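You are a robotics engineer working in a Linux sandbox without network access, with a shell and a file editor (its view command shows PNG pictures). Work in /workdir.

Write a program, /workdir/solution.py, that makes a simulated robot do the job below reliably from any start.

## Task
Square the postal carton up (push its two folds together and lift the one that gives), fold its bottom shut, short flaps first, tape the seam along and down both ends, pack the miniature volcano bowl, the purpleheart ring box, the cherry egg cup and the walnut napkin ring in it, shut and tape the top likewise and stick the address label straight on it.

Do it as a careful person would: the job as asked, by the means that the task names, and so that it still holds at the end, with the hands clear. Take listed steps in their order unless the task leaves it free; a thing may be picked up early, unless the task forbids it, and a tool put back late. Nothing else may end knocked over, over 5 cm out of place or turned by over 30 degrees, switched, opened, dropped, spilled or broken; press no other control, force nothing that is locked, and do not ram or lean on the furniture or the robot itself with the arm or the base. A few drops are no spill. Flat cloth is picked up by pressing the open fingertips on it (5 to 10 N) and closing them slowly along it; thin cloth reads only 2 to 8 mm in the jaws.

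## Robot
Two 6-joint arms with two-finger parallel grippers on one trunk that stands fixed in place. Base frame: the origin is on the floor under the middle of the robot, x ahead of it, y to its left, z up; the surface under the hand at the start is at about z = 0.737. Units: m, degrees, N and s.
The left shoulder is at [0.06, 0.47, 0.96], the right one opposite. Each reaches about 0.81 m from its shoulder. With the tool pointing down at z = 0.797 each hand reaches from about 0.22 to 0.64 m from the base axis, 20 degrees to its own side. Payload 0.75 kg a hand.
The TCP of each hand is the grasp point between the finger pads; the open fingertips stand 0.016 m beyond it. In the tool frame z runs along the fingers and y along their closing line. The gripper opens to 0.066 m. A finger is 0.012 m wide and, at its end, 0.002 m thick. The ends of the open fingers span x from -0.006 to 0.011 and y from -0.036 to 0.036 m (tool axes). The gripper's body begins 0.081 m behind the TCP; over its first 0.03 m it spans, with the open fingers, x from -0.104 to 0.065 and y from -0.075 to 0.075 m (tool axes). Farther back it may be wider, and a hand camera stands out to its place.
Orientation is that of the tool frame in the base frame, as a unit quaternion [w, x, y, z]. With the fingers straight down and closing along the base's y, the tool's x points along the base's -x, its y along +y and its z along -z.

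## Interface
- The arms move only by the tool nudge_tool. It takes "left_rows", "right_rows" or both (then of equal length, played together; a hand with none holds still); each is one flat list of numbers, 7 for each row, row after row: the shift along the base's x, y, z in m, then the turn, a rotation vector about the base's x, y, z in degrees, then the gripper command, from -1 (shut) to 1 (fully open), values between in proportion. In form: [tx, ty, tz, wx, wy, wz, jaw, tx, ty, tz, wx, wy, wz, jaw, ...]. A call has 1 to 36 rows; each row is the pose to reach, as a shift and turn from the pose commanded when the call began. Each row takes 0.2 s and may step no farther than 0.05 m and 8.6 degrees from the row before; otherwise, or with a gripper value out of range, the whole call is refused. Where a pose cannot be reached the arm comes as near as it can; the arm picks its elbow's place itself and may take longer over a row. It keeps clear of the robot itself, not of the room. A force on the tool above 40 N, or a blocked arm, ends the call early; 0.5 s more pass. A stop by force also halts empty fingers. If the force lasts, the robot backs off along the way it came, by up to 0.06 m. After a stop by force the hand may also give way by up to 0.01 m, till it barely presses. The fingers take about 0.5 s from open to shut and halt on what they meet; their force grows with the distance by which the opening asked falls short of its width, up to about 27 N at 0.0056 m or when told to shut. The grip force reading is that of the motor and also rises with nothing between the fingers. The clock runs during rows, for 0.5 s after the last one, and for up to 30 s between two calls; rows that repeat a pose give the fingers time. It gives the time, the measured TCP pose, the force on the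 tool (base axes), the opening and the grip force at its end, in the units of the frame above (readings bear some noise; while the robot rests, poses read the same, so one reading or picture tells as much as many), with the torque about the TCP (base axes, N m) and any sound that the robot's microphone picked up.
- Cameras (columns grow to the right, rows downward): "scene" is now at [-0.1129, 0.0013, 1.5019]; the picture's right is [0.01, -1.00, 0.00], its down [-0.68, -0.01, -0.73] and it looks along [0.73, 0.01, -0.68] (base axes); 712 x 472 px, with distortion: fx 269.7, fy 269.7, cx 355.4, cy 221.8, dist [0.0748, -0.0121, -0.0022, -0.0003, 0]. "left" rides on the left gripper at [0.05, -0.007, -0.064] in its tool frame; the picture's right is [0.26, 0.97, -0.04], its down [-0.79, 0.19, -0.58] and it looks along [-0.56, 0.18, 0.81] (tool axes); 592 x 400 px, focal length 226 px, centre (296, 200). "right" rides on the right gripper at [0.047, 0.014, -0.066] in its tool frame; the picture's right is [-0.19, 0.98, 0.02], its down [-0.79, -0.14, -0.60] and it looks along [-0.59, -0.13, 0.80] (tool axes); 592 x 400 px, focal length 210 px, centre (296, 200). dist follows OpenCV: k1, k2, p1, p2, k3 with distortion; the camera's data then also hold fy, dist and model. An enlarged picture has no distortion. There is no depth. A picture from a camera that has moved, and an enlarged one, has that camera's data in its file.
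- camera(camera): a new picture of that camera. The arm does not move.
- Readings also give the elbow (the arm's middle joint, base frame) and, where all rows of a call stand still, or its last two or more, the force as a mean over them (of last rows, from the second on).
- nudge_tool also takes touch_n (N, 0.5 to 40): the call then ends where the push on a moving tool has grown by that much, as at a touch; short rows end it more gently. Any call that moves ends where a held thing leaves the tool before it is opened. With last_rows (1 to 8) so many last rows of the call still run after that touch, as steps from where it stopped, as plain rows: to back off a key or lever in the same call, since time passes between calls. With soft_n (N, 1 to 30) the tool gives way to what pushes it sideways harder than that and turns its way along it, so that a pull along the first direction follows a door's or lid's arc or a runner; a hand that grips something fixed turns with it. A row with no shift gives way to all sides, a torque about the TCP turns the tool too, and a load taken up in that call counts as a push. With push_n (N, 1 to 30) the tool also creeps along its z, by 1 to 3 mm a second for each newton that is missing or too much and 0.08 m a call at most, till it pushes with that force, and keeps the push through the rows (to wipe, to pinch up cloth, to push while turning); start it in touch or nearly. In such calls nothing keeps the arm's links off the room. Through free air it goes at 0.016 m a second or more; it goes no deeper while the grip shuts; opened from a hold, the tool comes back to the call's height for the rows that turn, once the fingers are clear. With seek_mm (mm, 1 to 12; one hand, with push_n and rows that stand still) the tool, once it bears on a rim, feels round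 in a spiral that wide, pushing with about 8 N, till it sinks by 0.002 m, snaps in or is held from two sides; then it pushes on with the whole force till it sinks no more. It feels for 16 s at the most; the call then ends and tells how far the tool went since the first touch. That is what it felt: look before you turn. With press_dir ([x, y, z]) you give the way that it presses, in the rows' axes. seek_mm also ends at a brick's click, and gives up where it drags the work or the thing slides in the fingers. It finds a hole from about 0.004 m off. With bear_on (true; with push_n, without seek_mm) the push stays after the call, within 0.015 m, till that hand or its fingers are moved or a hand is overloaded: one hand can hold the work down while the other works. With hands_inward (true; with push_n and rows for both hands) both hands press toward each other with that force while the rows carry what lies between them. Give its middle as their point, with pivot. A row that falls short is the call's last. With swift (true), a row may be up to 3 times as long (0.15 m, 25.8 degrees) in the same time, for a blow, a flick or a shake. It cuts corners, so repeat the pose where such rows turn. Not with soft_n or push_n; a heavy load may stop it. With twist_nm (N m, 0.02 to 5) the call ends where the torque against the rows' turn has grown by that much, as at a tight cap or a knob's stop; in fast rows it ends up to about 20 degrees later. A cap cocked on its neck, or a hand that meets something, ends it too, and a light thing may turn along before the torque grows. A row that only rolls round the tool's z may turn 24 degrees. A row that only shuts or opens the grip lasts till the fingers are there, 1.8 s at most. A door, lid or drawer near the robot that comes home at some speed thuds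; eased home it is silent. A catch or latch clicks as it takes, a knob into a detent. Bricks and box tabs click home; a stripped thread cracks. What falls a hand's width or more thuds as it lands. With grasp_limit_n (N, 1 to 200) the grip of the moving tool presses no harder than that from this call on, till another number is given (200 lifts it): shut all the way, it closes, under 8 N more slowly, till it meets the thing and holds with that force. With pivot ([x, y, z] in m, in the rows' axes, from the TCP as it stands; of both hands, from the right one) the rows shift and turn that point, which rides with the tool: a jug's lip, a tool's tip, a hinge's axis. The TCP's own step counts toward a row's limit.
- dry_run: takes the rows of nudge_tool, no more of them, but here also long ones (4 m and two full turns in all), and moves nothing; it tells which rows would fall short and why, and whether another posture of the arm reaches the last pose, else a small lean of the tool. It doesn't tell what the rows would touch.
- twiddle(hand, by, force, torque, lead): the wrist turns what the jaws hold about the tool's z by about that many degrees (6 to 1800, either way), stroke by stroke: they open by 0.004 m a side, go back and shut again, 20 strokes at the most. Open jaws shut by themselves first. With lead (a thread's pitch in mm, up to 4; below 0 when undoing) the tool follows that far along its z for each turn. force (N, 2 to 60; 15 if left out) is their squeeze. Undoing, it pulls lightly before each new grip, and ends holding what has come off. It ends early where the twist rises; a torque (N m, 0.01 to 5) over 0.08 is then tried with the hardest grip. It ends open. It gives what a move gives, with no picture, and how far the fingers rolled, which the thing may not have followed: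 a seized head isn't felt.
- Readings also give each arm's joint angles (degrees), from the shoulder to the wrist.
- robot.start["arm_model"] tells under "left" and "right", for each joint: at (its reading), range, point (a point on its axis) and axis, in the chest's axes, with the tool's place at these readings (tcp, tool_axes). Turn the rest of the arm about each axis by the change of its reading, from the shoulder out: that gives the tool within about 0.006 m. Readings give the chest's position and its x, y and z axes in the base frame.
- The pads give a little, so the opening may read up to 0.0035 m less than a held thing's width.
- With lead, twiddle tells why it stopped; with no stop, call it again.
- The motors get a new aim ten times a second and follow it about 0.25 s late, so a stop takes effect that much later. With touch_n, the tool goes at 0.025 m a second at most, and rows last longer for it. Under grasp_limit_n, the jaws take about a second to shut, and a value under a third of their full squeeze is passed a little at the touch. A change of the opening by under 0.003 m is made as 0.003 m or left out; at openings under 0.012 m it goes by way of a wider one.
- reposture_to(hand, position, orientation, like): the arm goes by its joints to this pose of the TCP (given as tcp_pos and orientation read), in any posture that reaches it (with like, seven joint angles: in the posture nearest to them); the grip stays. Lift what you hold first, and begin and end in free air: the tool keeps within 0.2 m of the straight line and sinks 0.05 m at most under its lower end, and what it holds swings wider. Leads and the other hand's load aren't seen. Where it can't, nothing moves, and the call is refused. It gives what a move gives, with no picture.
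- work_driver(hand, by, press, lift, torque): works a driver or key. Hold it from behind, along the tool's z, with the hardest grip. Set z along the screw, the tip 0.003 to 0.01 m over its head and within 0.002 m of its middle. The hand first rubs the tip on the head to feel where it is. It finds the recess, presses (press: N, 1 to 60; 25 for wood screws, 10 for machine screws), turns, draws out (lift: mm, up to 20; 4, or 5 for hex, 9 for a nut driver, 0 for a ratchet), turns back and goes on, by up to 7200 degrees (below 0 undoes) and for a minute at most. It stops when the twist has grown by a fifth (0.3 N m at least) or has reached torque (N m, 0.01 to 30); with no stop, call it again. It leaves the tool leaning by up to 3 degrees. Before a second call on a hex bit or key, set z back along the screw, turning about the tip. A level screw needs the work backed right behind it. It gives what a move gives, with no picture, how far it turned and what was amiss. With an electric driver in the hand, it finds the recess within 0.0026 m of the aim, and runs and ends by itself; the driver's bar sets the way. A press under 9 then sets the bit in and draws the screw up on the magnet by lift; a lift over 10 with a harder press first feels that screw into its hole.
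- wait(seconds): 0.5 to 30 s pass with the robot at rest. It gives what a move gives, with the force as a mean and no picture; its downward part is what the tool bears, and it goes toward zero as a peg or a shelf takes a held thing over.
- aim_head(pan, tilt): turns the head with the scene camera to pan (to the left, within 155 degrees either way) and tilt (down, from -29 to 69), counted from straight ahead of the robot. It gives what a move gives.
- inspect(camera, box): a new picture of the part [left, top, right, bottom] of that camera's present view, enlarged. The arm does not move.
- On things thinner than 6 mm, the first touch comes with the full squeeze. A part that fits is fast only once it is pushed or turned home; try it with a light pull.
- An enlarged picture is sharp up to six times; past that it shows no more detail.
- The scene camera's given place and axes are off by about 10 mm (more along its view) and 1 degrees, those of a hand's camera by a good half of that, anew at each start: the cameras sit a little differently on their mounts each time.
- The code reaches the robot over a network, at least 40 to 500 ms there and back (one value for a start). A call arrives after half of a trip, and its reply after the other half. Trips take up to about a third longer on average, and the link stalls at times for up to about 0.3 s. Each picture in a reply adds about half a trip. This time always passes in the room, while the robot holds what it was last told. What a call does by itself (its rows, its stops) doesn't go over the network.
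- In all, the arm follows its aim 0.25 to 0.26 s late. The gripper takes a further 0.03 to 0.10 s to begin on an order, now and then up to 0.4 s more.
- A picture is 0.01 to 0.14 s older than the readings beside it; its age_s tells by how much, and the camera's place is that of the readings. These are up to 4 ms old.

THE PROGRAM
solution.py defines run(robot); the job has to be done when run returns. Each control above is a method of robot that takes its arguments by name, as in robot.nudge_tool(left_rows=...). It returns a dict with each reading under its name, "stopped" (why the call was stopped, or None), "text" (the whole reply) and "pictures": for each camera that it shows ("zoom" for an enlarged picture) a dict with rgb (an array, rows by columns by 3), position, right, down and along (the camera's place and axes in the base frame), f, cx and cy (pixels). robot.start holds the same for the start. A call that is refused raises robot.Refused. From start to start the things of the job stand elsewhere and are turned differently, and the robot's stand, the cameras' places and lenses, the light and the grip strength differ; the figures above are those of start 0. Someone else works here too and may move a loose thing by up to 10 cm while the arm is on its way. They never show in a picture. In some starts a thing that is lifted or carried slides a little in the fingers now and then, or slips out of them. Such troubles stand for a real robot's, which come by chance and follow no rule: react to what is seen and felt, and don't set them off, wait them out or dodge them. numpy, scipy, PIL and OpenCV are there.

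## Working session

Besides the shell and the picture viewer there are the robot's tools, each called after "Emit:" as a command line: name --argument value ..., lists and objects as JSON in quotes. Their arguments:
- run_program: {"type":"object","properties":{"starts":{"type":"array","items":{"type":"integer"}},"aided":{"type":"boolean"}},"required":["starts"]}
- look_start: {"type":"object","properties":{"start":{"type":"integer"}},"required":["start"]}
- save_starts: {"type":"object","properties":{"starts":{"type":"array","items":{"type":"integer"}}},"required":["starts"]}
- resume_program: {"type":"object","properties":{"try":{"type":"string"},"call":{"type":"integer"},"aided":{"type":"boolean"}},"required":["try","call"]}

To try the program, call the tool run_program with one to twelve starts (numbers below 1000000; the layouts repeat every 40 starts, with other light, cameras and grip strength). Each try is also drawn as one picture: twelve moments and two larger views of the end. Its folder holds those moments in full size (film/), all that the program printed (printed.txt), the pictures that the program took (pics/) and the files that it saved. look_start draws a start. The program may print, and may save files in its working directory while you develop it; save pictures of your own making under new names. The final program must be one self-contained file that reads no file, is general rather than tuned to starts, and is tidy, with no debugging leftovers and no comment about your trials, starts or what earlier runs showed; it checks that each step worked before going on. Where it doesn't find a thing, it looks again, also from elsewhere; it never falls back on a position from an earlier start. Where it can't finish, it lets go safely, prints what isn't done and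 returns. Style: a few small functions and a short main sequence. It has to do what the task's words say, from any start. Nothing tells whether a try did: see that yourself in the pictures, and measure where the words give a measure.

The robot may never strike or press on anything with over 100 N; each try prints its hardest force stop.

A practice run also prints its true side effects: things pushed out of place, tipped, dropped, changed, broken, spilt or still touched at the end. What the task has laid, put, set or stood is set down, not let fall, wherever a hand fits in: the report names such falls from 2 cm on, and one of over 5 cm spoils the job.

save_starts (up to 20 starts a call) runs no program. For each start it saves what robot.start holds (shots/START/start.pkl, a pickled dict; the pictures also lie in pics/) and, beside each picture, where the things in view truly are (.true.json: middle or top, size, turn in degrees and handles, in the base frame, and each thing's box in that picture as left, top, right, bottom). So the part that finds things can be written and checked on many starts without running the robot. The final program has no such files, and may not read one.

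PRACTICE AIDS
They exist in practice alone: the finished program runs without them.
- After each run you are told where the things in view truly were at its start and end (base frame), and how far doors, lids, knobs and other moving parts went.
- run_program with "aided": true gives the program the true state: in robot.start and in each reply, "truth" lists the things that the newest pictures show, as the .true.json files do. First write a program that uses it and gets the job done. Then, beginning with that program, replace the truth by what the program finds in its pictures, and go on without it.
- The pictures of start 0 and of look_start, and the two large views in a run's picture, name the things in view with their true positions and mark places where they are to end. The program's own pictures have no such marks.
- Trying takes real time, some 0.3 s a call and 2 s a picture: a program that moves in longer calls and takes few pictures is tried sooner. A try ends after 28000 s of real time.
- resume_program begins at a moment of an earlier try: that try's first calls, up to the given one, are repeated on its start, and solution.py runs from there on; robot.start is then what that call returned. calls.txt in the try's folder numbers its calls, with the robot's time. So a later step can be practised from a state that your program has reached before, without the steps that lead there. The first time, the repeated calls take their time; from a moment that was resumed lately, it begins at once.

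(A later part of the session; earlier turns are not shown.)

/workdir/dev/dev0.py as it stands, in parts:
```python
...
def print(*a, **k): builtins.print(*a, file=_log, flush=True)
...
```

```bash
cd /workdir && cat > solution.py <<'E'
import json
def run(robot):
    print(robot.start["text"][:1500])
    r = robot.inspect(camera="scene", box=[200,100,560,400])
    r = robot.camera(camera="right")
    r = robot.camera(camera="scene")
    for t in r.get("truth", []):
        if 'carton' in json.dumps(t): print(json.dumps(t)[:1500])
E
cat dev/hooks.py | head -120
```

```text
import io, json, pickle, traceback, types, time
_calls = open('calls.pkl', 'wb'); _log = open('log.txt', 'w'); _states = open('states.pkl', 'wb')
np.set_printoptions(precision=4, suppress=True, linewidth=200)
STATE = None; STOP = 99; MAXTRY = 9; NOTES = True
def log(*a, **k): print(*a, file=_log, flush=True, **k)
def V(*a): return np.array(a, float)
def fmt(v): return ' '.join(f'{x:.0f}' for x in v)
class _Pk(pickle.Pickler):
    def persistent_id(self, o):
        if isinstance(o, Rig): return '_G'
        return o.__name__ if isinstance(o, (type, types.FunctionType)) and globals().get(o.__name__) is o else None
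class _Un(pickle.Unpickler):
    def persistent_load(self, k): return globals()[k]
def _name(n):
    for k in (*ITEMS, 'tape gun'):
        if n.endswith(k) and 'goal' not in n: return k
    return n.replace('postal carton ', '').replace('address ', '')
_Worker = Worker
class Worker(_Worker):
    def __init__(self, robot):
        globals()['_G'] = self; self.truth = {}; self.n = 0; self.clock = 0
        if STATE: self.robot = robot; self.__dict__.update(_Un(io.BytesIO(STATE)).load())
        else: self.robot = robot; self.take(robot.start); super().__init__(robot)
        pickle.dump(dict({k: v for k, v in robot.start.items() if k != 'pictures'}, n=self.n if STATE else 0), open('start.pkl', 'wb'))
    def take(self, r):
        tr = r.get("truth") or []
        for t in (tr['things'] if isinstance(tr, dict) else tr): t['n'] = self.n; self.truth[_name(t['name'])] = t
    def call(self, name, **kw):
        self.n += 1
        try: r = super().call(name, **kw)
        except self.robot.Refused as e: log('  ! refused', self.n, name, str(e)[:150]); pickle.dump(('refused', kw, {}), _calls); raise
        self.take(r); self.clock = r.get('clock', self.clock)
        pickle.dump((name, kw, {k: v for k, v in r.items() if k != 'pictures'}), _calls); _calls.flush()
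        if name not in ('inspect', 'camera'):
            extra = [l.split('; the commanded')[0][:130] for l in r['text'].split('\n') if l and not l.startswith(('left_', 'right_', 'left joints', 'right joints', 'chest', 'head', 'clock', 'stops so far'))]
            for l in extra: log(f'<{l[7:]}>', end=' ') if l.startswith('heard') else log('  !', self.n, l)
        return r
    def play(self, poses, free, options):
        for a in poses:
            q = a.q; worst = 99; sing = 99
            for P in poses[a]:
                q2 = a.angles(P); worst = min(worst, margin(q2)); q = q if q2 is None else q2; sing = min(sing, abs(q[5]))
            if worst < 1 or sing < 8: log('  !! limit', self.n + 1, a.side, round(worst), 'sing', round(sing), fmt(q), where())
        return super().play(poses, free, options)
def where():
    return '/'.join(f'{f.name}:{f.lineno}' for f in traceback.extract_stack() if f.name not in ('<module>', 'run', 'until', 'move', 'swing', 'play', 'where', 'go', 'approach', 'nudge_tool', 'call'))[-40:]
def true_carton(g):
    T = {k: t for k, t in g.truth.items() if t['n'] == g.n}
    if 'postal carton' not in T: return None
    t = T['postal carton']; W = [T[k] for k in ('left wall', 'right wall', 'back wall') if k in T]
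    c = (V(*t['centre']) + V(*T['back wall']['centre'])) / 2 if 'back wall' in T else None
    return c, t, (180 - W[0]['now'] if 'back' in W[0]['name'] else W[0]['now']) if W else -1, ' '.join(sorted(''.join(w[0] for w in k.split()[:2][::-1]) + f"{v['now']:.0f}" for k, v in T.items() if k.endswith('flap') and abs(v['now']) > 2))
def seen(g, name, thing, match):
    s = f'  {g.n} {name} {match:.2f} {fmt(V(*thing.place[:2]) * 1000)} {fmt(thing.place[2:3] if name != "carton" else thing.place[2:])}'
    if name == 'carton':
        tc = true_carton(g)
        if tc: s += f" | e {fmt((thing.place[:2] - tc[0][:2]) * 1000) if tc[0] is not None else '?'} yaw {tc[1]['yaw']:.0f} tilt {tc[1]['tilt']} a {tc[2]:.0f} {tc[3]}"
    else:
        t = g.truth.get('label' if 'label' in name else name)
        if t and t['n'] == g.n: s += f" | e {fmt((V(*thing.place[:2]) - t['centre'][:2]) * 1000)} yaw {t.get('yaw', 0):.0f}" + (f" TILT {t['tilt']}" if t.get('tilt') else '')
        if name in ITEMS and match > .45 and (not t or t['n'] != g.n or norm(V(*thing.place[:2]) - t['centre'][:2]) < .004): return
    log(s)
def note(g, text, key='carton'):
    if not NOTES: return log(f'  {g.n} {text}')
    P = {'carton': V(.41, -.13, .84), 'label': g.left.tip}.get(key)
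    if P is None: P = min((a.tip for a in g.arms), key=lambda p: p[2])
    g.look(P, .22 if key in ('carton', 'tape gun') else .12); s = ''
    if key == 'carton':
        tc = true_carton(g)
        if tc: s = f"{fmt(V(*tc[1]['centre']) * 1000)} yaw {tc[1]['yaw']:.0f} tilt {tc[1]['tilt']} a {tc[2]:.0f} {tc[3]}"
    elif key in g.truth and g.truth[key]['n'] == g.n:
        t = g.truth[key]; s = f"{fmt(V(*t['centre']) * 1000)} yaw {t.get('yaw', 0):.0f} tilt {t.get('tilt')} z {fmt((V(*t['foot_top_z']) - g.table) * 1000)} tip {fmt((P - g.table * Z) * 1000)}"
    log(f'  {g.n} {text}:', s, *(f"| {a.side[0]} {fmt((a.p - a.goal.p) * 1000)} F {fmt(a.force)} g {a.gap * 1000:.0f}" for a, p in zip(g.arms, PARK) if norm(a.p - p.p) > .05))
def gun_true(g, guess):
    t = g.truth['tape gun']; c = V(*t['centre']); h = V(*t['handles'][0]) - c
    def res(w):
        R = Rot.from_rotvec(w).as_matrix() @ guess
        return np.r_[(R @ V(-.093, -.018, 0) - h) / .0006, (np.degrees(np.arccos(np.clip(R[2, 2], -1, 1))) - t['tilt']) / .4, (np.abs(R[2]) @ V(.307, .125, .058) - np.diff(t['foot_top_z'])) / .001, np.cross(R[:,1],g.right.R[:,1]) * 40]
    return c, Rot.from_rotvec(min((least_squares(res, g.right.R[:,1]*k + 1e-3) for k in (-.7,0,.7)),key=lambda r:r.cost).x).as_matrix() @ guess
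def note_gun(t, match, first):
    g = t.g; gun = t.gun(t.error); r = gun.p + gun.R @ ROLLER; B = axes(-g.carton.seam); s = f'  {g.n} {match:.2f}'
    if first: s += f' held {fmt((r - t.arm.p) @ t.arm.R * 1000)} rot {fmt(t.error[3:])}'
    if g.truth.get('tape gun', {}).get('n') == g.n:
        c, G = gun_true(g, g.right.R @ HELD.R); true = c + G @ (ROLLER - .029 * Z); tc = true_carton(g); s += f' e {fmt((r - true) @ B * 1000)}'
        F = [v['centre'] for k, v in g.truth.items() if k.endswith('flap') and k.split()[0] in ('front', 'back') and v['centre'][2] > g.carton.lid[2] - .02 and v['n'] == g.n]
        if len(F) == 2 and not first:
            lid = np.mean(F, 0) + .002 * Z; Bt = axes(-heading((tc[1]['yaw'] + 90) % 180 - 90)) if tc else B
            s += f' box {fmt((g.carton.lid - lid) @ B * 1000)} TRUE {fmt((true - lid) @ Bt * 1000)}'
    log(s, end='\n' if first else ' ')
def begin(g, step):
    log(f'== {g.k} {step.__name__} #{g.attempt} call {g.n} t {g.clock:.0f} cpu {time.process_time():.0f}')
    if g.attempt >= MAXTRY and step in (tape, square_up): raise RuntimeError('maxtry')
    b = io.BytesIO(); _Pk(b).dump({k: v for k, v in g.__dict__.items() if k not in ('robot', 'truth')})
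    pickle.dump((g.n, b.getvalue()), _states); _states.flush()
def run(robot):
    g = Worker(robot)
    try:
        if not STATE:
            survey(g); g.k = 0
            if 'postal carton' in g.truth: log('table e', round(1000 * (g.table - g.truth['postal carton']['foot_top_z'][0]), 1))
        for g.k in range(g.k, min(STOP, len(JOB))): until(g, *JOB[g.k][1:])
        g.k += 1; begin(g, run); log('DONE')
    except Exception:
        log('ABORT', traceback.format_exc()[-350:]); let_go(g)
```

Emit:
resume_program --try "103_start31" --call 263 --aided true

```text
start 31: the program ran to its end; ended at 465 s after 3 calls; force stops 1, the hardest at 45 N; side effects: pk carton back bottom is still touched; picture: runs/105_start31/film.png
truly, at the start (base frame, m): postal carton middle [0.377, -0.206, 0.735], turned -94.0 degrees; miniature volcano bowl middle [0.301, 0.038, 0.744], turned -71.0 degrees; postal carton inside top [0.332, -0.203, 0.811], turned -94.0 degrees; purpleheart ring box middle [0.28, -0.045, 0.753], turned -91.0 degrees; cherry egg cup middle [0.411, 0.037, 0.752], turned -131.0 degrees; walnut napkin ring middle [0.345, -0.028, 0.748], turned -82.0 degrees; address label middle [0.512, -0.016, 0.808], turned -94.0 degrees; postal carton back top flap middle [0.454, -0.362, 0.744], turned to 0.0 degrees (shut 90.0, open 0.0); postal carton back wall middle [0.366, -0.356, 0.744], turned to 178.0 degrees (shut 90.0, open 0.0); jaw screw middle [0.37, 0.13, 0.767], turned -170.0 degrees; jaw screw middle [0.416, 0.138, 0.767], turned -170.0 degrees; postal carton back bottom flap middle [0.277, -0.349, 0.744], turned to 0.0 degrees (shut 90.0, open 0.0); jaw screw middle [0.461, 0.146, 0.767], turned -170.0 degrees;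 postal carton front top flap middle [0.466, -0.213, 0.735], turned to 0.0 degrees (shut 90.0, open 0.0); label feeder middle [0.538, -0.018, 0.77], turned -94.0 degrees; red tape gun middle [0.376, -0.565, 0.762], turned 20.0 degrees
truly, at the end (base frame, m): postal carton middle [0.362, -0.198, 0.736], turned -97.0 degrees; miniature volcano bowl middle [0.28, 0.097, 0.744], turned -115.0 degrees; postal carton inside top [0.32, -0.193, 0.814], turned -97.0 degrees; purpleheart ring box middle [0.33, 0.008, 0.753], turned -98.0 degrees; cherry egg cup middle [0.411, 0.037, 0.752], turned -131.0 degrees; walnut napkin ring middle [0.498, 0.084, 0.748], turned 178.0 degrees; address label middle [0.512, -0.016, 0.808], turned -94.0 degrees; postal carton back bottom flap middle [0.28, -0.185, 0.9], turned to -10.2 degrees (shut 90.0, open 0.0); postal carton back wall middle [0.367, -0.196, 0.89], turned to 89.0 degrees (shut 90.0, open 0.0); postal carton left bottom flap middle [0.294, -0.081, 0.816], turned to 1.3 degrees (shut 90.0, open 0.0); postal carton right bottom flap middle [0.266, -0.292, 0.816], turned to 0.0 degrees (shut 90.0, open 0.0); postal carton front bottom flap middle [0.273, -0.187, 0.74], turned to 1.2 degrees (shut 90.0, open 0.0); postal carton left wall middle [0.378, -0.091, 0.813], turned to 91.0 degrees (shut 90.0, open 0.0); postal carton right wall middle [0.351, -0.303, 0.813], turned to 91.0 degrees (shut 90.0, open 0.0); postal carton back top flap middle [0.455, -0.208, 0.888], turned to -1.2 degrees (shut 90.0, open 0.0); postal carton left top flap middle [0.461, -0.107, 0.81], turned to 7.0 degrees (shut 90.0, open 0.0)
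truly, parts that move: postal carton back top flap turns from 90 (shut) to 0 (open) degrees: 0 at the start, -13.2 to 0 on the way, -1.2 at the end; postal carton back wall turns from 90 (shut) to 0 (open) degrees: 178 at the start, 45 to 178 on the way, 89 at the end; postal carton back bottom flap turns from 90 (shut) to 0 (open) degrees: 0 at the start, -10.2 to 0 on the way, -10.2 at the end; postal carton front top flap turns from 90 (shut) to 0 (open) degrees: 0 at the start, 0 to 1.9 on the way, 1.9 at the end; postal carton left top flap turns from 90 (shut) to 0 (open) degrees: 0 at the start, 0 to 19.6 on the way, 7 at the end; postal carton left wall turns from 90 (shut) to 0 (open) degrees: 2 at the start, 2 to 135 on the way, 91 at the end; postal carton left bottom flap turns from 90 (shut) to 0 (open) degrees: 0 at the start, 0 to 2.1 on the way, 1.3 at the end; postal carton front bottom flap turns from 90 (shut) to 0 (open) degrees: 0 at the start, 0 to 1.3 on the way, 1.2 at the end
 18.2, 0.0, 129.1, -73.6, 77.8, 55.8]
right_elbow: [0.0689, -0.3202, 1.2261]
right joints allow a turn about the tool's z of: [120.0, -230.0]
chest position: [-0.0, 0.0001, 0.9599]
chest axes: [[1.0, 0.0, 0.0], [0.0, 1.0, 0.0], [0.0, 0.0, 1.0]]
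head pan, tilt: [-10.0, 52.1]
stops so far: 1, the hardest at 45 N
{"name": "postal carton", "centre": [0.362, -0.198, 0.736], "size": [0.21, 0.101, 0.004], "yaw": -97.0, "tilt": 2, "foot_top_z": [0.733, 0.74]}
{"name": "postal carton inside", "top": [0.32, -0.193, 0.814], "size": [0.198, 0.138], "yaw": -97.0}
{"name": "postal carton back bottom flap", "centre": [0.28, -0.185, 0.9], "handles": [[0.247, -0.215, 0.906]], "moves": "turns", "axis": [-0.13, -0.99, 0.0], "pivot": [0.317, -0.19, 0.892], "now": -10.2, "shut_open": [90.0, 0.0]}
{"name": "postal carton back wall", "centre": [0.367, -0.196, 0.89], "moves": "turns", "axis": [-0.99, 0.13, 0.03], "pivot": [0.354, -0.3, 0.888], "now": 89.0, "shut_open": [90.0, 0.0]}
{"name": "postal carton left bottom flap", "centre": [0.294, -0.081, 0.816], "handles": [[0.265, -0.078, 0.841]], "moves": "turns", "axis": [0.04, 0.01, 1.0], "pivot": [0.332, -0.085, 0.815], "now": 1.3, "shut_open": [90.0, 0.0]}
{"name": "postal carton right bottom flap", "centre": [0.266, -0.292, 0.816], "handles": [[0.236, -0.289, 0.793]], "moves": "turns", "axis": [-0.04, -0.01, -1.0], "pivot": [0.304, -0.297, 0.815], "now": 0.0, "shut_open": [90.0, 0.0]}
{"name": "postal carton front bottom flap", "centre": [0.273, -0.187, 0.74], "handles": [[0.248, -0.15, 0.742]], "moves": "turns", "axis": [0.13, 0.99, 0.0], "pivot": [0.311, -0.192, 0.738], "now": 1.2, "shut_open": [90.0, 0.0]}
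{"name": "postal carton left wall", "centre": [0.378, -0.091, 0.813], "moves": "turns", "axis": [-0.99, 0.13, 0.03], "pivot": [0.38, -0.092, 0.888], "now": 91.0, "shut_open": [90.0, 0.0]}
{"name": "postal carton right wall", "centre": [0.351, -0.303, 0.813], "moves": "turns", "axis": [-0.99, 0.13, 0.03], "pivot": [0.348, -0.303, 0.738], "now": 91.0, "shut_open": [90.0, 0.0]}
{"name": "postal carton back top flap", "centre": [0.455, -0.208, 0.888], "handles": [[0.485, -0.211, 0.887]], "moves": "turns", "axis": [0.13, 0.99, 0.0], "pivot": [0.417, -0.203, 0.888], "now": -1.2, "shut_open": [90.0, 0.0]}
{"name": "postal carton left top flap", "centre": [0.461, -0.107, 0.81], "handles": [[0.49, -0.114, 0.809]], "moves": "turns", "axis": [-0.04, -0.01, -1.0], "pivot": [0.424, -0.097, 0.812], "now": 7.0, "shut_open": [90.0, 0.0]}
```

Emit:
resume_program --try "103_start31" --call 264 --aided true

```text
start 31: the program ran to its end; ended at 472 s after 3 calls; force stops 0; side effects: pk carton back bottom is still touched; pk carton right top is still touched; picture: runs/106_start31/film.png
truly, at the start (base frame, m): postal carton middle [0.377, -0.206, 0.735], turned -94.0 degrees; miniature volcano bowl middle [0.301, 0.038, 0.744], turned -71.0 degrees; postal carton inside top [0.332, -0.203, 0.811], turned -94.0 degrees; purpleheart ring box middle [0.28, -0.045, 0.753], turned -91.0 degrees; cherry egg cup middle [0.411, 0.037, 0.752], turned -131.0 degrees; walnut napkin ring middle [0.345, -0.028, 0.748], turned -82.0 degrees; address label middle [0.512, -0.016, 0.808], turned -94.0 degrees; postal carton back top flap middle [0.454, -0.362, 0.744], turned to 0.0 degrees (shut 90.0, open 0.0); postal carton back wall middle [0.366, -0.356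, 0.744], turned to 178.0 degrees (shut 90.0, open 0.0); jaw screw middle [0.37, 0.13, 0.767], turned -170.0 degrees; jaw screw middle [0.416, 0.138, 0.767], turned -170.0 degrees; postal carton back bottom flap middle [0.277, -0.349, 0.744], turned to 0.0 degrees (shut 90.0, open 0.0); jaw screw middle [0.461, 0.146, 0.767], turned -170.0 degrees; postal carton front top flap middle [0.466, -0.213, 0.735], turned to 0.0 degrees (shut 90.0, open 0.0); label feeder middle [0.538, -0.018, 0.77], turned -94.0 degrees; red tape gun middle [0.376, -0.565, 0.762], turned 20.0 degrees
truly, at the end (base frame, m): postal carton middle [0.29, -0.169, 0.797], turned 160.0 degrees; miniature volcano bowl middle [0.28, 0.097, 0.744], turned -115.0 degrees; postal carton inside top [0.288, -0.174, 0.886], turned 160.0 degrees; purpleheart ring box middle [0.33, 0.008, 0.753], turned -98.0 degrees; cherry egg cup middle [0.411, 0.037, 0.752], turned -131.0 degrees; walnut napkin ring middle [0.498, 0.084, 0.748], turned 178.0 degrees; address label middle [0.512, -0.016, 0.808], turned -94.0 degrees; postal carton back bottom flap middle [0.363, -0.225, 0.968], turned to -56.8 degrees (shut 90.0, open 0.0); postal carton back wall middle [0.349, -0.264, 0.902], turned to 54.3 degrees (shut 90.0, open 0.0); postal carton left bottom flap middle [0.443, -0.186, 0.896], turned to 1.1 degrees (shut 90.0, open 0.0); postal carton left wall middle [0.42, -0.253, 0.849], turned to 125.7 degrees (shut 90.0, open 0.0); postal carton back top flap middle [0.323, -0.335, 0.855], turned to -3.4 degrees (shut 90.0, open 0.0); postal carton right bottom flap middle [0.244, -0.114, 0.897], turned to 0.0 degrees (shut 90.0, open 0.0); postal carton front bottom flap middle [0.316, -0.1, 0.847],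 turned to 1.1 degrees (shut 90.0, open 0.0); postal carton right wall middle [0.219, -0.181, 0.85], turned to 125.7 degrees (shut 90.0, open 0.0); postal carton right top flap middle [0.194, -0.247, 0.804], turned to -1.4 degrees (shut 90.0, open 0.0)
truly, parts that move: postal carton back top flap turns from 90 (shut) to 0 (open) degrees: 0 at the start, -3.4 to 0 on the way, -3.4 at the end; postal carton back wall turns from 90 (shut) to 0 (open) degrees: 178 at the start, 54.3 to 178 on the way, 54.3 at the end; postal carton back bottom flap turns from 90 (shut) to 0 (open) degrees: 0 at the start, -56.8 to 0 on the way, -56.8 at the end; postal carton front top flap turns from 90 (shut) to 0 (open) degrees: 0 at the start, 0 to 0 on the way, 0 at the end; postal carton left bottom flap turns from 90 (shut) to 0 (open) degrees: 1.3 at the start, 1.1 to 1.3 on the way, 1.1 at the end; postal carton right bottom flap turns from 90 (shut) to 0 (open) degrees: 0 at the start, 0 to 0 on the way, 0 at the end; postal carton front bottom flap turns from 90 (shut) to 0 (open) degrees: 1.2 at the start, 1.1 to 1.2 on the way, 1.1 at the end; postal carton left wall turns from 90 (shut) to 0 (open) degrees: 91 at the start, 91 to 125.7 on the way, 125.7 at the end
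 95.3, 1.9, 78.0, 57.6]
right_elbow: [0.1309, -0.4152, 1.2521]
right joints allow a turn about the tool's z of: [110.0, -230.0]
chest position: [-0.0, 0.0002, 0.9599]
chest axes: [[1.0, 0.0, 0.0], [0.0, 1.0, -0.0002], [0.0, 0.0002, 1.0]]
head pan, tilt: [-10.0, 52.1]
stops so far: 1, the hardest at 45 N
{"name": "postal carton", "centre": [0.29, -0.169, 0.797], "size": [0.21, 0.101, 0.004], "yaw": 160.0, "tilt": 33, "foot_top_z": [0.768, 0.826]}
{"name": "postal carton inside", "top": [0.289, -0.174, 0.886], "size": [0.198, 0.138], "yaw": 160.0}
{"name": "postal carton back bottom flap", "centre": [0.363, -0.225, 0.968], "handles": [[0.331, -0.213, 0.998]], "moves": "turns", "axis": [-0.94, 0.34, 0.0], "pivot": [0.363, -0.224, 0.93], "now": -56.7, "shut_open": [90.0, 0.0]}
{"name": "postal carton back wall", "centre": [0.349, -0.264, 0.902], "moves": "turns", "axis": [0.29, 0.78, 0.55], "pivot": [0.251, -0.227, 0.9], "now": 54.3, "shut_open": [90.0, 0.0]}
{"name": "postal carton left bottom flap", "centre": [0.443, -0.186, 0.896], "handles": [[0.461, -0.178, 0.929]], "moves": "turns", "axis": [0.39, -0.62, 0.68], "pivot": [0.433, -0.216, 0.874], "now": 1.1, "shut_open": [90.0, 0.0]}
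{"name": "postal carton left wall", "centre": [0.42, -0.253, 0.849], "moves": "turns", "axis": [0.29, 0.78, 0.55], "pivot": [0.448, -0.299, 0.9], "now": 125.7, "shut_open": [90.0, 0.0]}
{"name": "postal carton back top flap", "centre": [0.323, -0.335, 0.855], "handles": [[0.314, -0.359, 0.84]], "moves": "turns", "axis": [0.94, -0.34, 0.0], "pivot": [0.334, -0.304, 0.874], "now": -3.4, "shut_open": [90.0, 0.0]}
{"name": "postal carton right bottom flap", "centre": [0.244, -0.114, 0.897], "handles": [[0.243, -0.076, 0.897]], "moves": "turns", "axis": [-0.39, 0.62, -0.68], "pivot": [0.233, -0.144, 0.876], "now": 0.0, "shut_open": [90.0, 0.0]}
{"name": "postal carton front bottom flap", "centre": [0.316, -0.1, 0.847], "handles": [[0.356, -0.089, 0.864]], "moves": "turns", "axis": [0.94, -0.34, 0.0], "pivot": [0.305, -0.129, 0.825], "now": 1.1, "shut_open": [90.0, 0.0]}
{"name": "postal carton right wall", "centre": [0.219, -0.181, 0.85], "moves": "turns", "axis": [0.29, 0.78, 0.55], "pivot": [0.191, -0.134, 0.799], "now": 125.7, "shut_open": [90.0, 0.0]}
{"name": "postal carton right top flap", "centre": [0.194, -0.247, 0.804], "handles": [[0.185, -0.271, 0.788]], "moves": "turns", "axis": [0.39, -0.62, 0.68], "pivot": [0.206, -0.217, 0.825], "now": -1.4, "shut_open": [90.0, 0.0]}
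```

```bash
cd /workdir; ls runs/106_start31/pics runs/106_start31/film; cat dev/pp.py; grep -n "PLATFORM\|^TABLE" src/*.py | cut -c1-220
```

```text
runs/106_start31/film:
00_463s.png
01_463s.png
02_463s.png
03_472s.png
04_472s.png
05_472s.png
06_472s.png
07_472s.png
08_472s.png
09_472s.png
10_472s.png
11_472s.png

runs/106_start31/pics:
306_zoom.json
306_zoom.png
307_right.json
307_right.png
308_scene.json
308_scene.png
# pp.py RUN picno... -> pics/m.png (any build)
import sys,glob,cv2,numpy as np
from PIL import Image
run=sys.argv[1]; N=sys.argv[2:]; c=2 if len(N)<=4 else 3 if len(N)<=9 else 4; w=1320//c; h=w*2//3
ims=[cv2.putText(cv2.resize(np.array(Image.open(glob.glob(f'/workdir/runs/{run}/pics/{int(n):03d}_*.png')[0]).convert('RGB')),(w,h),interpolation=cv2.INTER_AREA),n,(2,16),0,.55,(255,255,0),2) for n in N]
ims+=[0*ims[0]]*(-len(ims)%c)
Image.fromarray(np.vstack([np.hstack(ims[i:i+c]) for i in range(0,len(ims),c)])).save('/workdir/pics/m.png')
src/b_plan.py:4:PLATFORM = Solid(np.zeros(3), X, (0.165, 0.7), 0.0, 0.835)
src/b_plan.py:5:TABLE = Solid(np.zeros(3), X, (2, 2), 0.0, 0.75)
src/b_plan.py:6:TABLE_BACK = Solid(np.array([0.89, 0, 0]), X, (0.2, 1), 0.0, 1.01)
src/b_plan.py:59:                    (clearance(pose, [PLATFORM]) - 0.011) / 0.005, clearance(pose, solids) / 0.015)
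src/b_plan.py:99:    q, jaw, solids = arm.angles(pose), arm.goal.jaw if pose.jaw is None else pose.jaw, [PLATFORM, TABLE, *solids]
src/f_carton.py:142:        gaps = [min(gap(footprint(t), solid) for solid in [PLATFORM, *fixed]) for t in slide_way(flat, to)]
```

View /workdir/runs/106_start31/film.png

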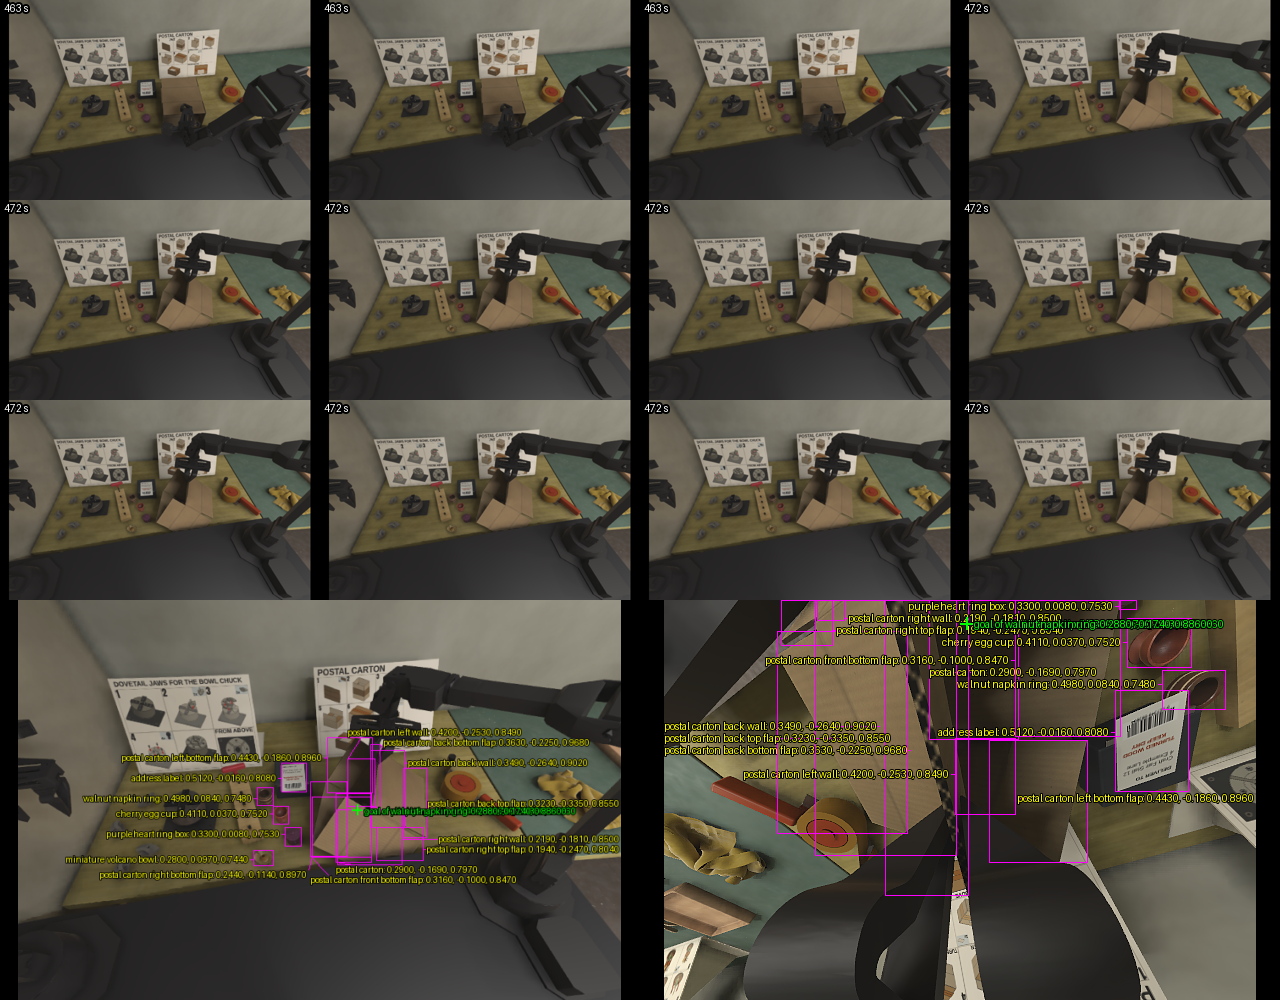

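```bash
cd /workdir && cat src/a_core.py
```

```text
"""Square a postal carton up, shut and tape its bottom, pack it, shut and tape its top, and label it."""
import re
from collections import namedtuple
from contextlib import suppress
from functools import partial
from itertools import islice, product, takewhile

import cv2
import numpy as np
from numpy.linalg import norm
from scipy.optimize import least_squares
from scipy.spatial import ConvexHull
from scipy.spatial.transform import Rotation as Rot

X, Y, Z = np.eye(3)
SIDE = {"left": 1.0, "right": -1.0}


class Failed(Exception):
    """A step of the job could not be done."""


def unit(v):
    v = np.asarray(v, float)
    return v / norm(v)


def turn(axis, degrees):
    return Rot.from_rotvec(unit(axis) * np.radians(degrees)).as_matrix()


def rotvec(R):
    return np.degrees(Rot.from_matrix(R).as_rotvec())


def tool_axes(along, camera_side):
    """Tool orientation with the fingers along one vector and the camera toward the other."""
    z = unit(along)
    x = unit(camera_side - z * (z @ camera_side))
    return np.column_stack([x, np.cross(z, x), z])


DOWN = tool_axes(-Z, -X)
UPPER, FORE, HAND, KINK = 0.306, 0.300, 0.200, 11.3


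def joints(side, p, R):
    """Joint angles that put the TCP at this pose, or None if it is out of reach."""
    w = p - HAND * R[:, 2] - np.array([0.06, 0.47 * SIDE[side], 0.96])
    r, d = np.hypot(w[0], w[1]), norm(w)
    if d > UPPER + FORE - 1e-3:
        return None
    yaw = np.degrees(np.arctan2(w[1], w[0]))
    bend = np.degrees(np.arccos((d * d - UPPER ** 2 - FORE ** 2) / (2 * UPPER * FORE)))
    lean = np.degrees(np.arctan2(r, w[2]) - np.arccos((d * d + UPPER ** 2 - FORE ** 2) / (2 * UPPER * d)))
    F = turn(Z, yaw) @ turn(Y, lean + bend - 90)
    M = F.T @ R @ np.array([[0, 0, -1], [0, 1, 0], [1, 0, 0.]])
    a, b, c = Rot.from_matrix(M).as_euler("XYX", degrees=True)
    s = -SIDE[side]
    return np.array([s * yaw, lean - KINK, 0, bend + KINK, s * a, b, s * c])


def tool_pose(side, q):
    """Pose of the TCP at these joint angles."""
    s = -SIDE[side]
    upper = turn(Z, s * q[0]) @ turn(Y, q[1] + KINK)
    fore = upper @ turn(Y, q[3] - KINK - 90)
    R = fore @ Rot.from_euler("XYX", [s * q[4], q[5], s * q[6]], degrees=True).as_matrix() @ np.array([[0, 0, 1], [0, 1, 0], [-1, 0, 0.]])
    return np.array([0.06, 0.47 * SIDE[side], 0.96]) + UPPER * upper[:, 2] + FORE * fore[:, 0] + HAND * R[:, 2], R


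LOW = np.array([-175, -104, -999, 2, -175, -105, -175.])
HIGH = np.array([175, 70, 999, 178, 175, 126, 175.])
STIFFNESS = np.array([72, 210, 1, 210, 65, 100, 7.])
SAG = np.array([0, 2.2, 0, 2.0, 4.0, 2.0, 0])
FRICTION = np.array([0.25, 0.03, 0, 0.38, 0.2, 0.1, 0.35])
LOAD_FRICTION = np.array([0, 1.15, 0, 0.3, 0.5, 0.3, 0])
OPEN, SHUT, NO_PUSH = 1.0, -1.0, np.zeros(3)
Pose = namedtuple("Pose", "p R jaw push", defaults=(None, None, None, NO_PUSH))
Tool = namedtuple("Tool", "tip centre weight")
FINGERS = Tool(0.016 * Z, 0 * Z, 0.0)


def tip_at(point, R, jaw=None, push=NO_PUSH):
    """The pose that puts the fingertips at a point, pushing with a force."""
    return Pose(point - 0.016 * R[:, 2], R, jaw, push)


def margin(q):
    """Degrees left to the nearest joint limit."""
    return -99.0 if q is None else float(min((q - LOW).min(), (HIGH - q).min()))


def blend(R0, R1, t):
    return Rot.from_rotvec(np.radians(rotvec(R1 @ R0.T)) * t).as_matrix() @ R0


def strides(a, b, step, swing):
    """How many rows it takes from one pose to another."""
    return max(1, int(np.ceil(max(norm(b.p - a.p) / step, norm(rotvec(b.R @ a.R.T)) / swing, norm(b.push - a.push) / 3))))


def between(a, b, count):
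    return [Pose(a.p + (b.p - a.p) * t, blend(a.R, b.R, t), b.jaw, a.push + (b.push - a.push) * t)
            for t in np.arange(1, count + 1) / count]


class Arm:
    """One arm: where its hand is, the pose wanted of it, and the pose commanded to get there."""
    tool, error = FINGERS, np.zeros(10)

    def __init__(self, side, rig):
        self.side, self.rig, self.trim = side, rig, np.zeros((2, 7))
        self.read(rig.robot.start)
        self.rest(OPEN)

    def move(self, *poses, **options):
        self.rig.move(*({self: pose} for pose in poses), **options)

    def swing(self, pose):
        self.rig.swing(**{self.side: pose})

    def pose(self, q):
        """The true pose at these joint readings. The arm's error is an offset for each joint and a shift of its shoulder."""
        p, R = tool_pose(self.side, q + self.error[:7])
        return Pose(p + self.error[7:], R)

    def angles(self, pose):
        q = joints(self.side, pose.p - self.error[7:], pose.R)
        return None if q is None else q - self.error[:7]

    def read(self, reply):
        s = self.side
        if s + "_tcp_pos" in reply:
            p, self.q, self.force = (np.array(reply[s + key], float) for key in ("_tcp_pos", "_joint angles", "_contact_force"))
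            self.told, self.gap = Pose(p, Rot.from_quat(np.roll(reply[s + "_orientation"], -1)).as_matrix()), reply[s + "_finger_gap"]
            true, (p, R) = self.pose(self.q), tool_pose(s, self.q)
            self.p, self.R = self.told.p + true.p - p, true.R @ R.T @ self.told.R
            self.tip = self.p + 0.016 * self.R[:, 2]

    def command(self, pose):
        """The pose to command next so that the soft, sticky joints come to rest at the wanted one."""
        q = self.angles(pose)
        if q is None:
            return pose
        nudged = [self.pose(q + 0.01 * e) for e in np.eye(7)]
        tip, mass, load = (np.degrees([n.p - pose.p + (n.R - pose.R) @ point for n in nudged]) / 0.01
                           for point in (self.tool.tip, -0.11 * Z, self.tool.centre))
        strain = np.degrees((tip @ pose.push + load[:, 2] * self.tool.weight) / STIFFNESS)
        self.way, self.last = np.clip(self.way + (q + 0.2 * strain - self.last) / 0.15, -1, 1), q + 0.2 * strain
        q = q + strain + SAG * mass[:, 2] + (FRICTION + LOAD_FRICTION * np.abs(mass[:, 2])) * self.way
        return Pose(*tool_pose(self.side, np.clip(q + (self.trim * self.shares()).sum(0), LOW + 0.3, HIGH - 0.3)), pose.jaw)

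    def shares(self):
        return np.array([1 + self.way, 1 - self.way]) / 2

    def rest(self, jaw):
        """Aim at the pose that the arm is in."""
        self.goal, self.way, self.last = Pose(self.p, self.R, jaw), np.zeros(7), self.angles(self)
        self.last = self.q if self.last is None else self.last
        self.sent = self.command(self.goal)

    def learn(self):
        """After a move in free air, what is missing corrects later moves, mostly those the same way."""
        wanted, got = self.angles(self.goal), self.angles(self)
        if wanted is not None and got is not None and abs(got[5]) > 12:
            self.trim = np.clip(self.trim + np.clip(wanted - got, -1, 1) * (0.25 + 0.5 * self.shares()), -2.5, 2.5)


class Rig:
    """The robot with its two arms."""

    def __init__(self, robot):
        self.robot = robot
        self.left, self.right = self.arms = Arm("left", self), Arm("right", self)

    def call(self, name, **arguments):
        reply = getattr(self.robot, name)(**arguments)
        self.left.read(reply)
        self.right.read(reply)
        return reply

    def move(self, *stops, step=0.03, swing=7.0, hold=0, free=False, **options):
        """Straight lines through stops, each a pose for both hands or a dict with that of one."""
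        rows = {}
        for stop in stops:
            stop = stop if isinstance(stop, dict) else dict(zip(self.arms, stop))
            count = max(strides(rows.setdefault(arm, [arm.goal])[-1], pose, step, swing) for arm, pose in stop.items())
            for arm, pose in stop.items():
                rows[arm] += between(rows[arm][-1], pose, count)
        self.play({arm: r[1:] + r[-1:] * hold for arm, r in rows.items()}, free, options)

    def swing(self, left=None, right=None):
        """Through free air joint by joint, over whatever is in the way."""
        ways = {arm: free_way(arm, pose, self.solids()) for arm, pose in zip(self.arms, (left, right))
                if pose and (strides(pose, arm.goal, 0.001, 1) > 1 or pose.jaw not in (None, arm.goal.jaw))}
        if ways:
            count = max(map(len, ways.values()))
            self.play({arm: way + way[-1:] * (count - len(way)) for arm, way in ways.items()}, True, {})

    def play(self, poses, free, options):
        rows = {arm: [(arm.goal, arm.sent)] for arm in poses}
        commands = {arm: [arm.command(pose) for pose in poses[arm]] for arm in poses}
        for i in range(len(next(iter(poses.values())))):
            count = max(strides(rows[arm][-1][1], commands[arm][i], 0.049, 8.4) for arm in poses)
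            for arm in poses:
                rows[arm] += [(poses[arm][i], c) for c in between(rows[arm][-1][1], commands[arm][i], count)]
        rows = {arm: r[1:] for arm, r in rows.items()}
        while all(rows.values()):
            count = min(len(list(takewhile(lambda row: norm(rotvec(row[1].R @ arm.sent.R.T)) < 140, r[:36])))
                        for arm, r in rows.items())
            reply = self.call("nudge_tool", **options, **{
                arm.side + "_rows": [float(v) for _, c in r[:count] for v in (*(c.p - arm.sent.p), *rotvec(c.R @ arm.sent.R.T), c.jaw)]
                for arm, r in rows.items()})
            slip = re.search(r"stopped in row (\d+).*left the tool", reply["text"])
            count = min(count, int(slip[1])) if slip else count
            for arm, r in rows.items():
                arm.goal, arm.sent = r[count - 1]
                rows[arm] = r[count:]
            if reply["stopped"] or "out of reach" in reply["text"]:
                for arm in rows if slip else self.arms:
                    self.stay(arm)
                if not slip or any(arm.goal.jaw == SHUT and arm.gap < 0.001 for arm in rows):
                    raise Failed("a thing slipped from the hand" if slip else "a move was cut short")
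                return self.play({arm: [pose for pose, _ in r] for arm, r in rows.items()}, False, options)
        for arm in rows if free else ():
            if norm(arm.p - poses[arm][-1].p) > 0.022:
                log('  !! resync', arm.side, fmt(1000 * (arm.p - arm.goal.p)))  # dbg
                self.stay(arm)
                arm.move(poses[arm][-1])
            arm.learn()

    def stay(self, arm):
        """After a move that was cut short, aim at the pose that the arm has got to."""
        arm.rest(arm.goal.jaw)
        c = arm.sent
        try:
            self.call("reposture_to", hand=arm.side, position=c.p.tolist(), like=arm.q.tolist(),
                      orientation=np.roll(Rot.from_matrix(c.R).as_quat(), 1).tolist())
        except self.robot.Refused:
            arm.sent = arm.told._replace(jaw=c.jaw)
```

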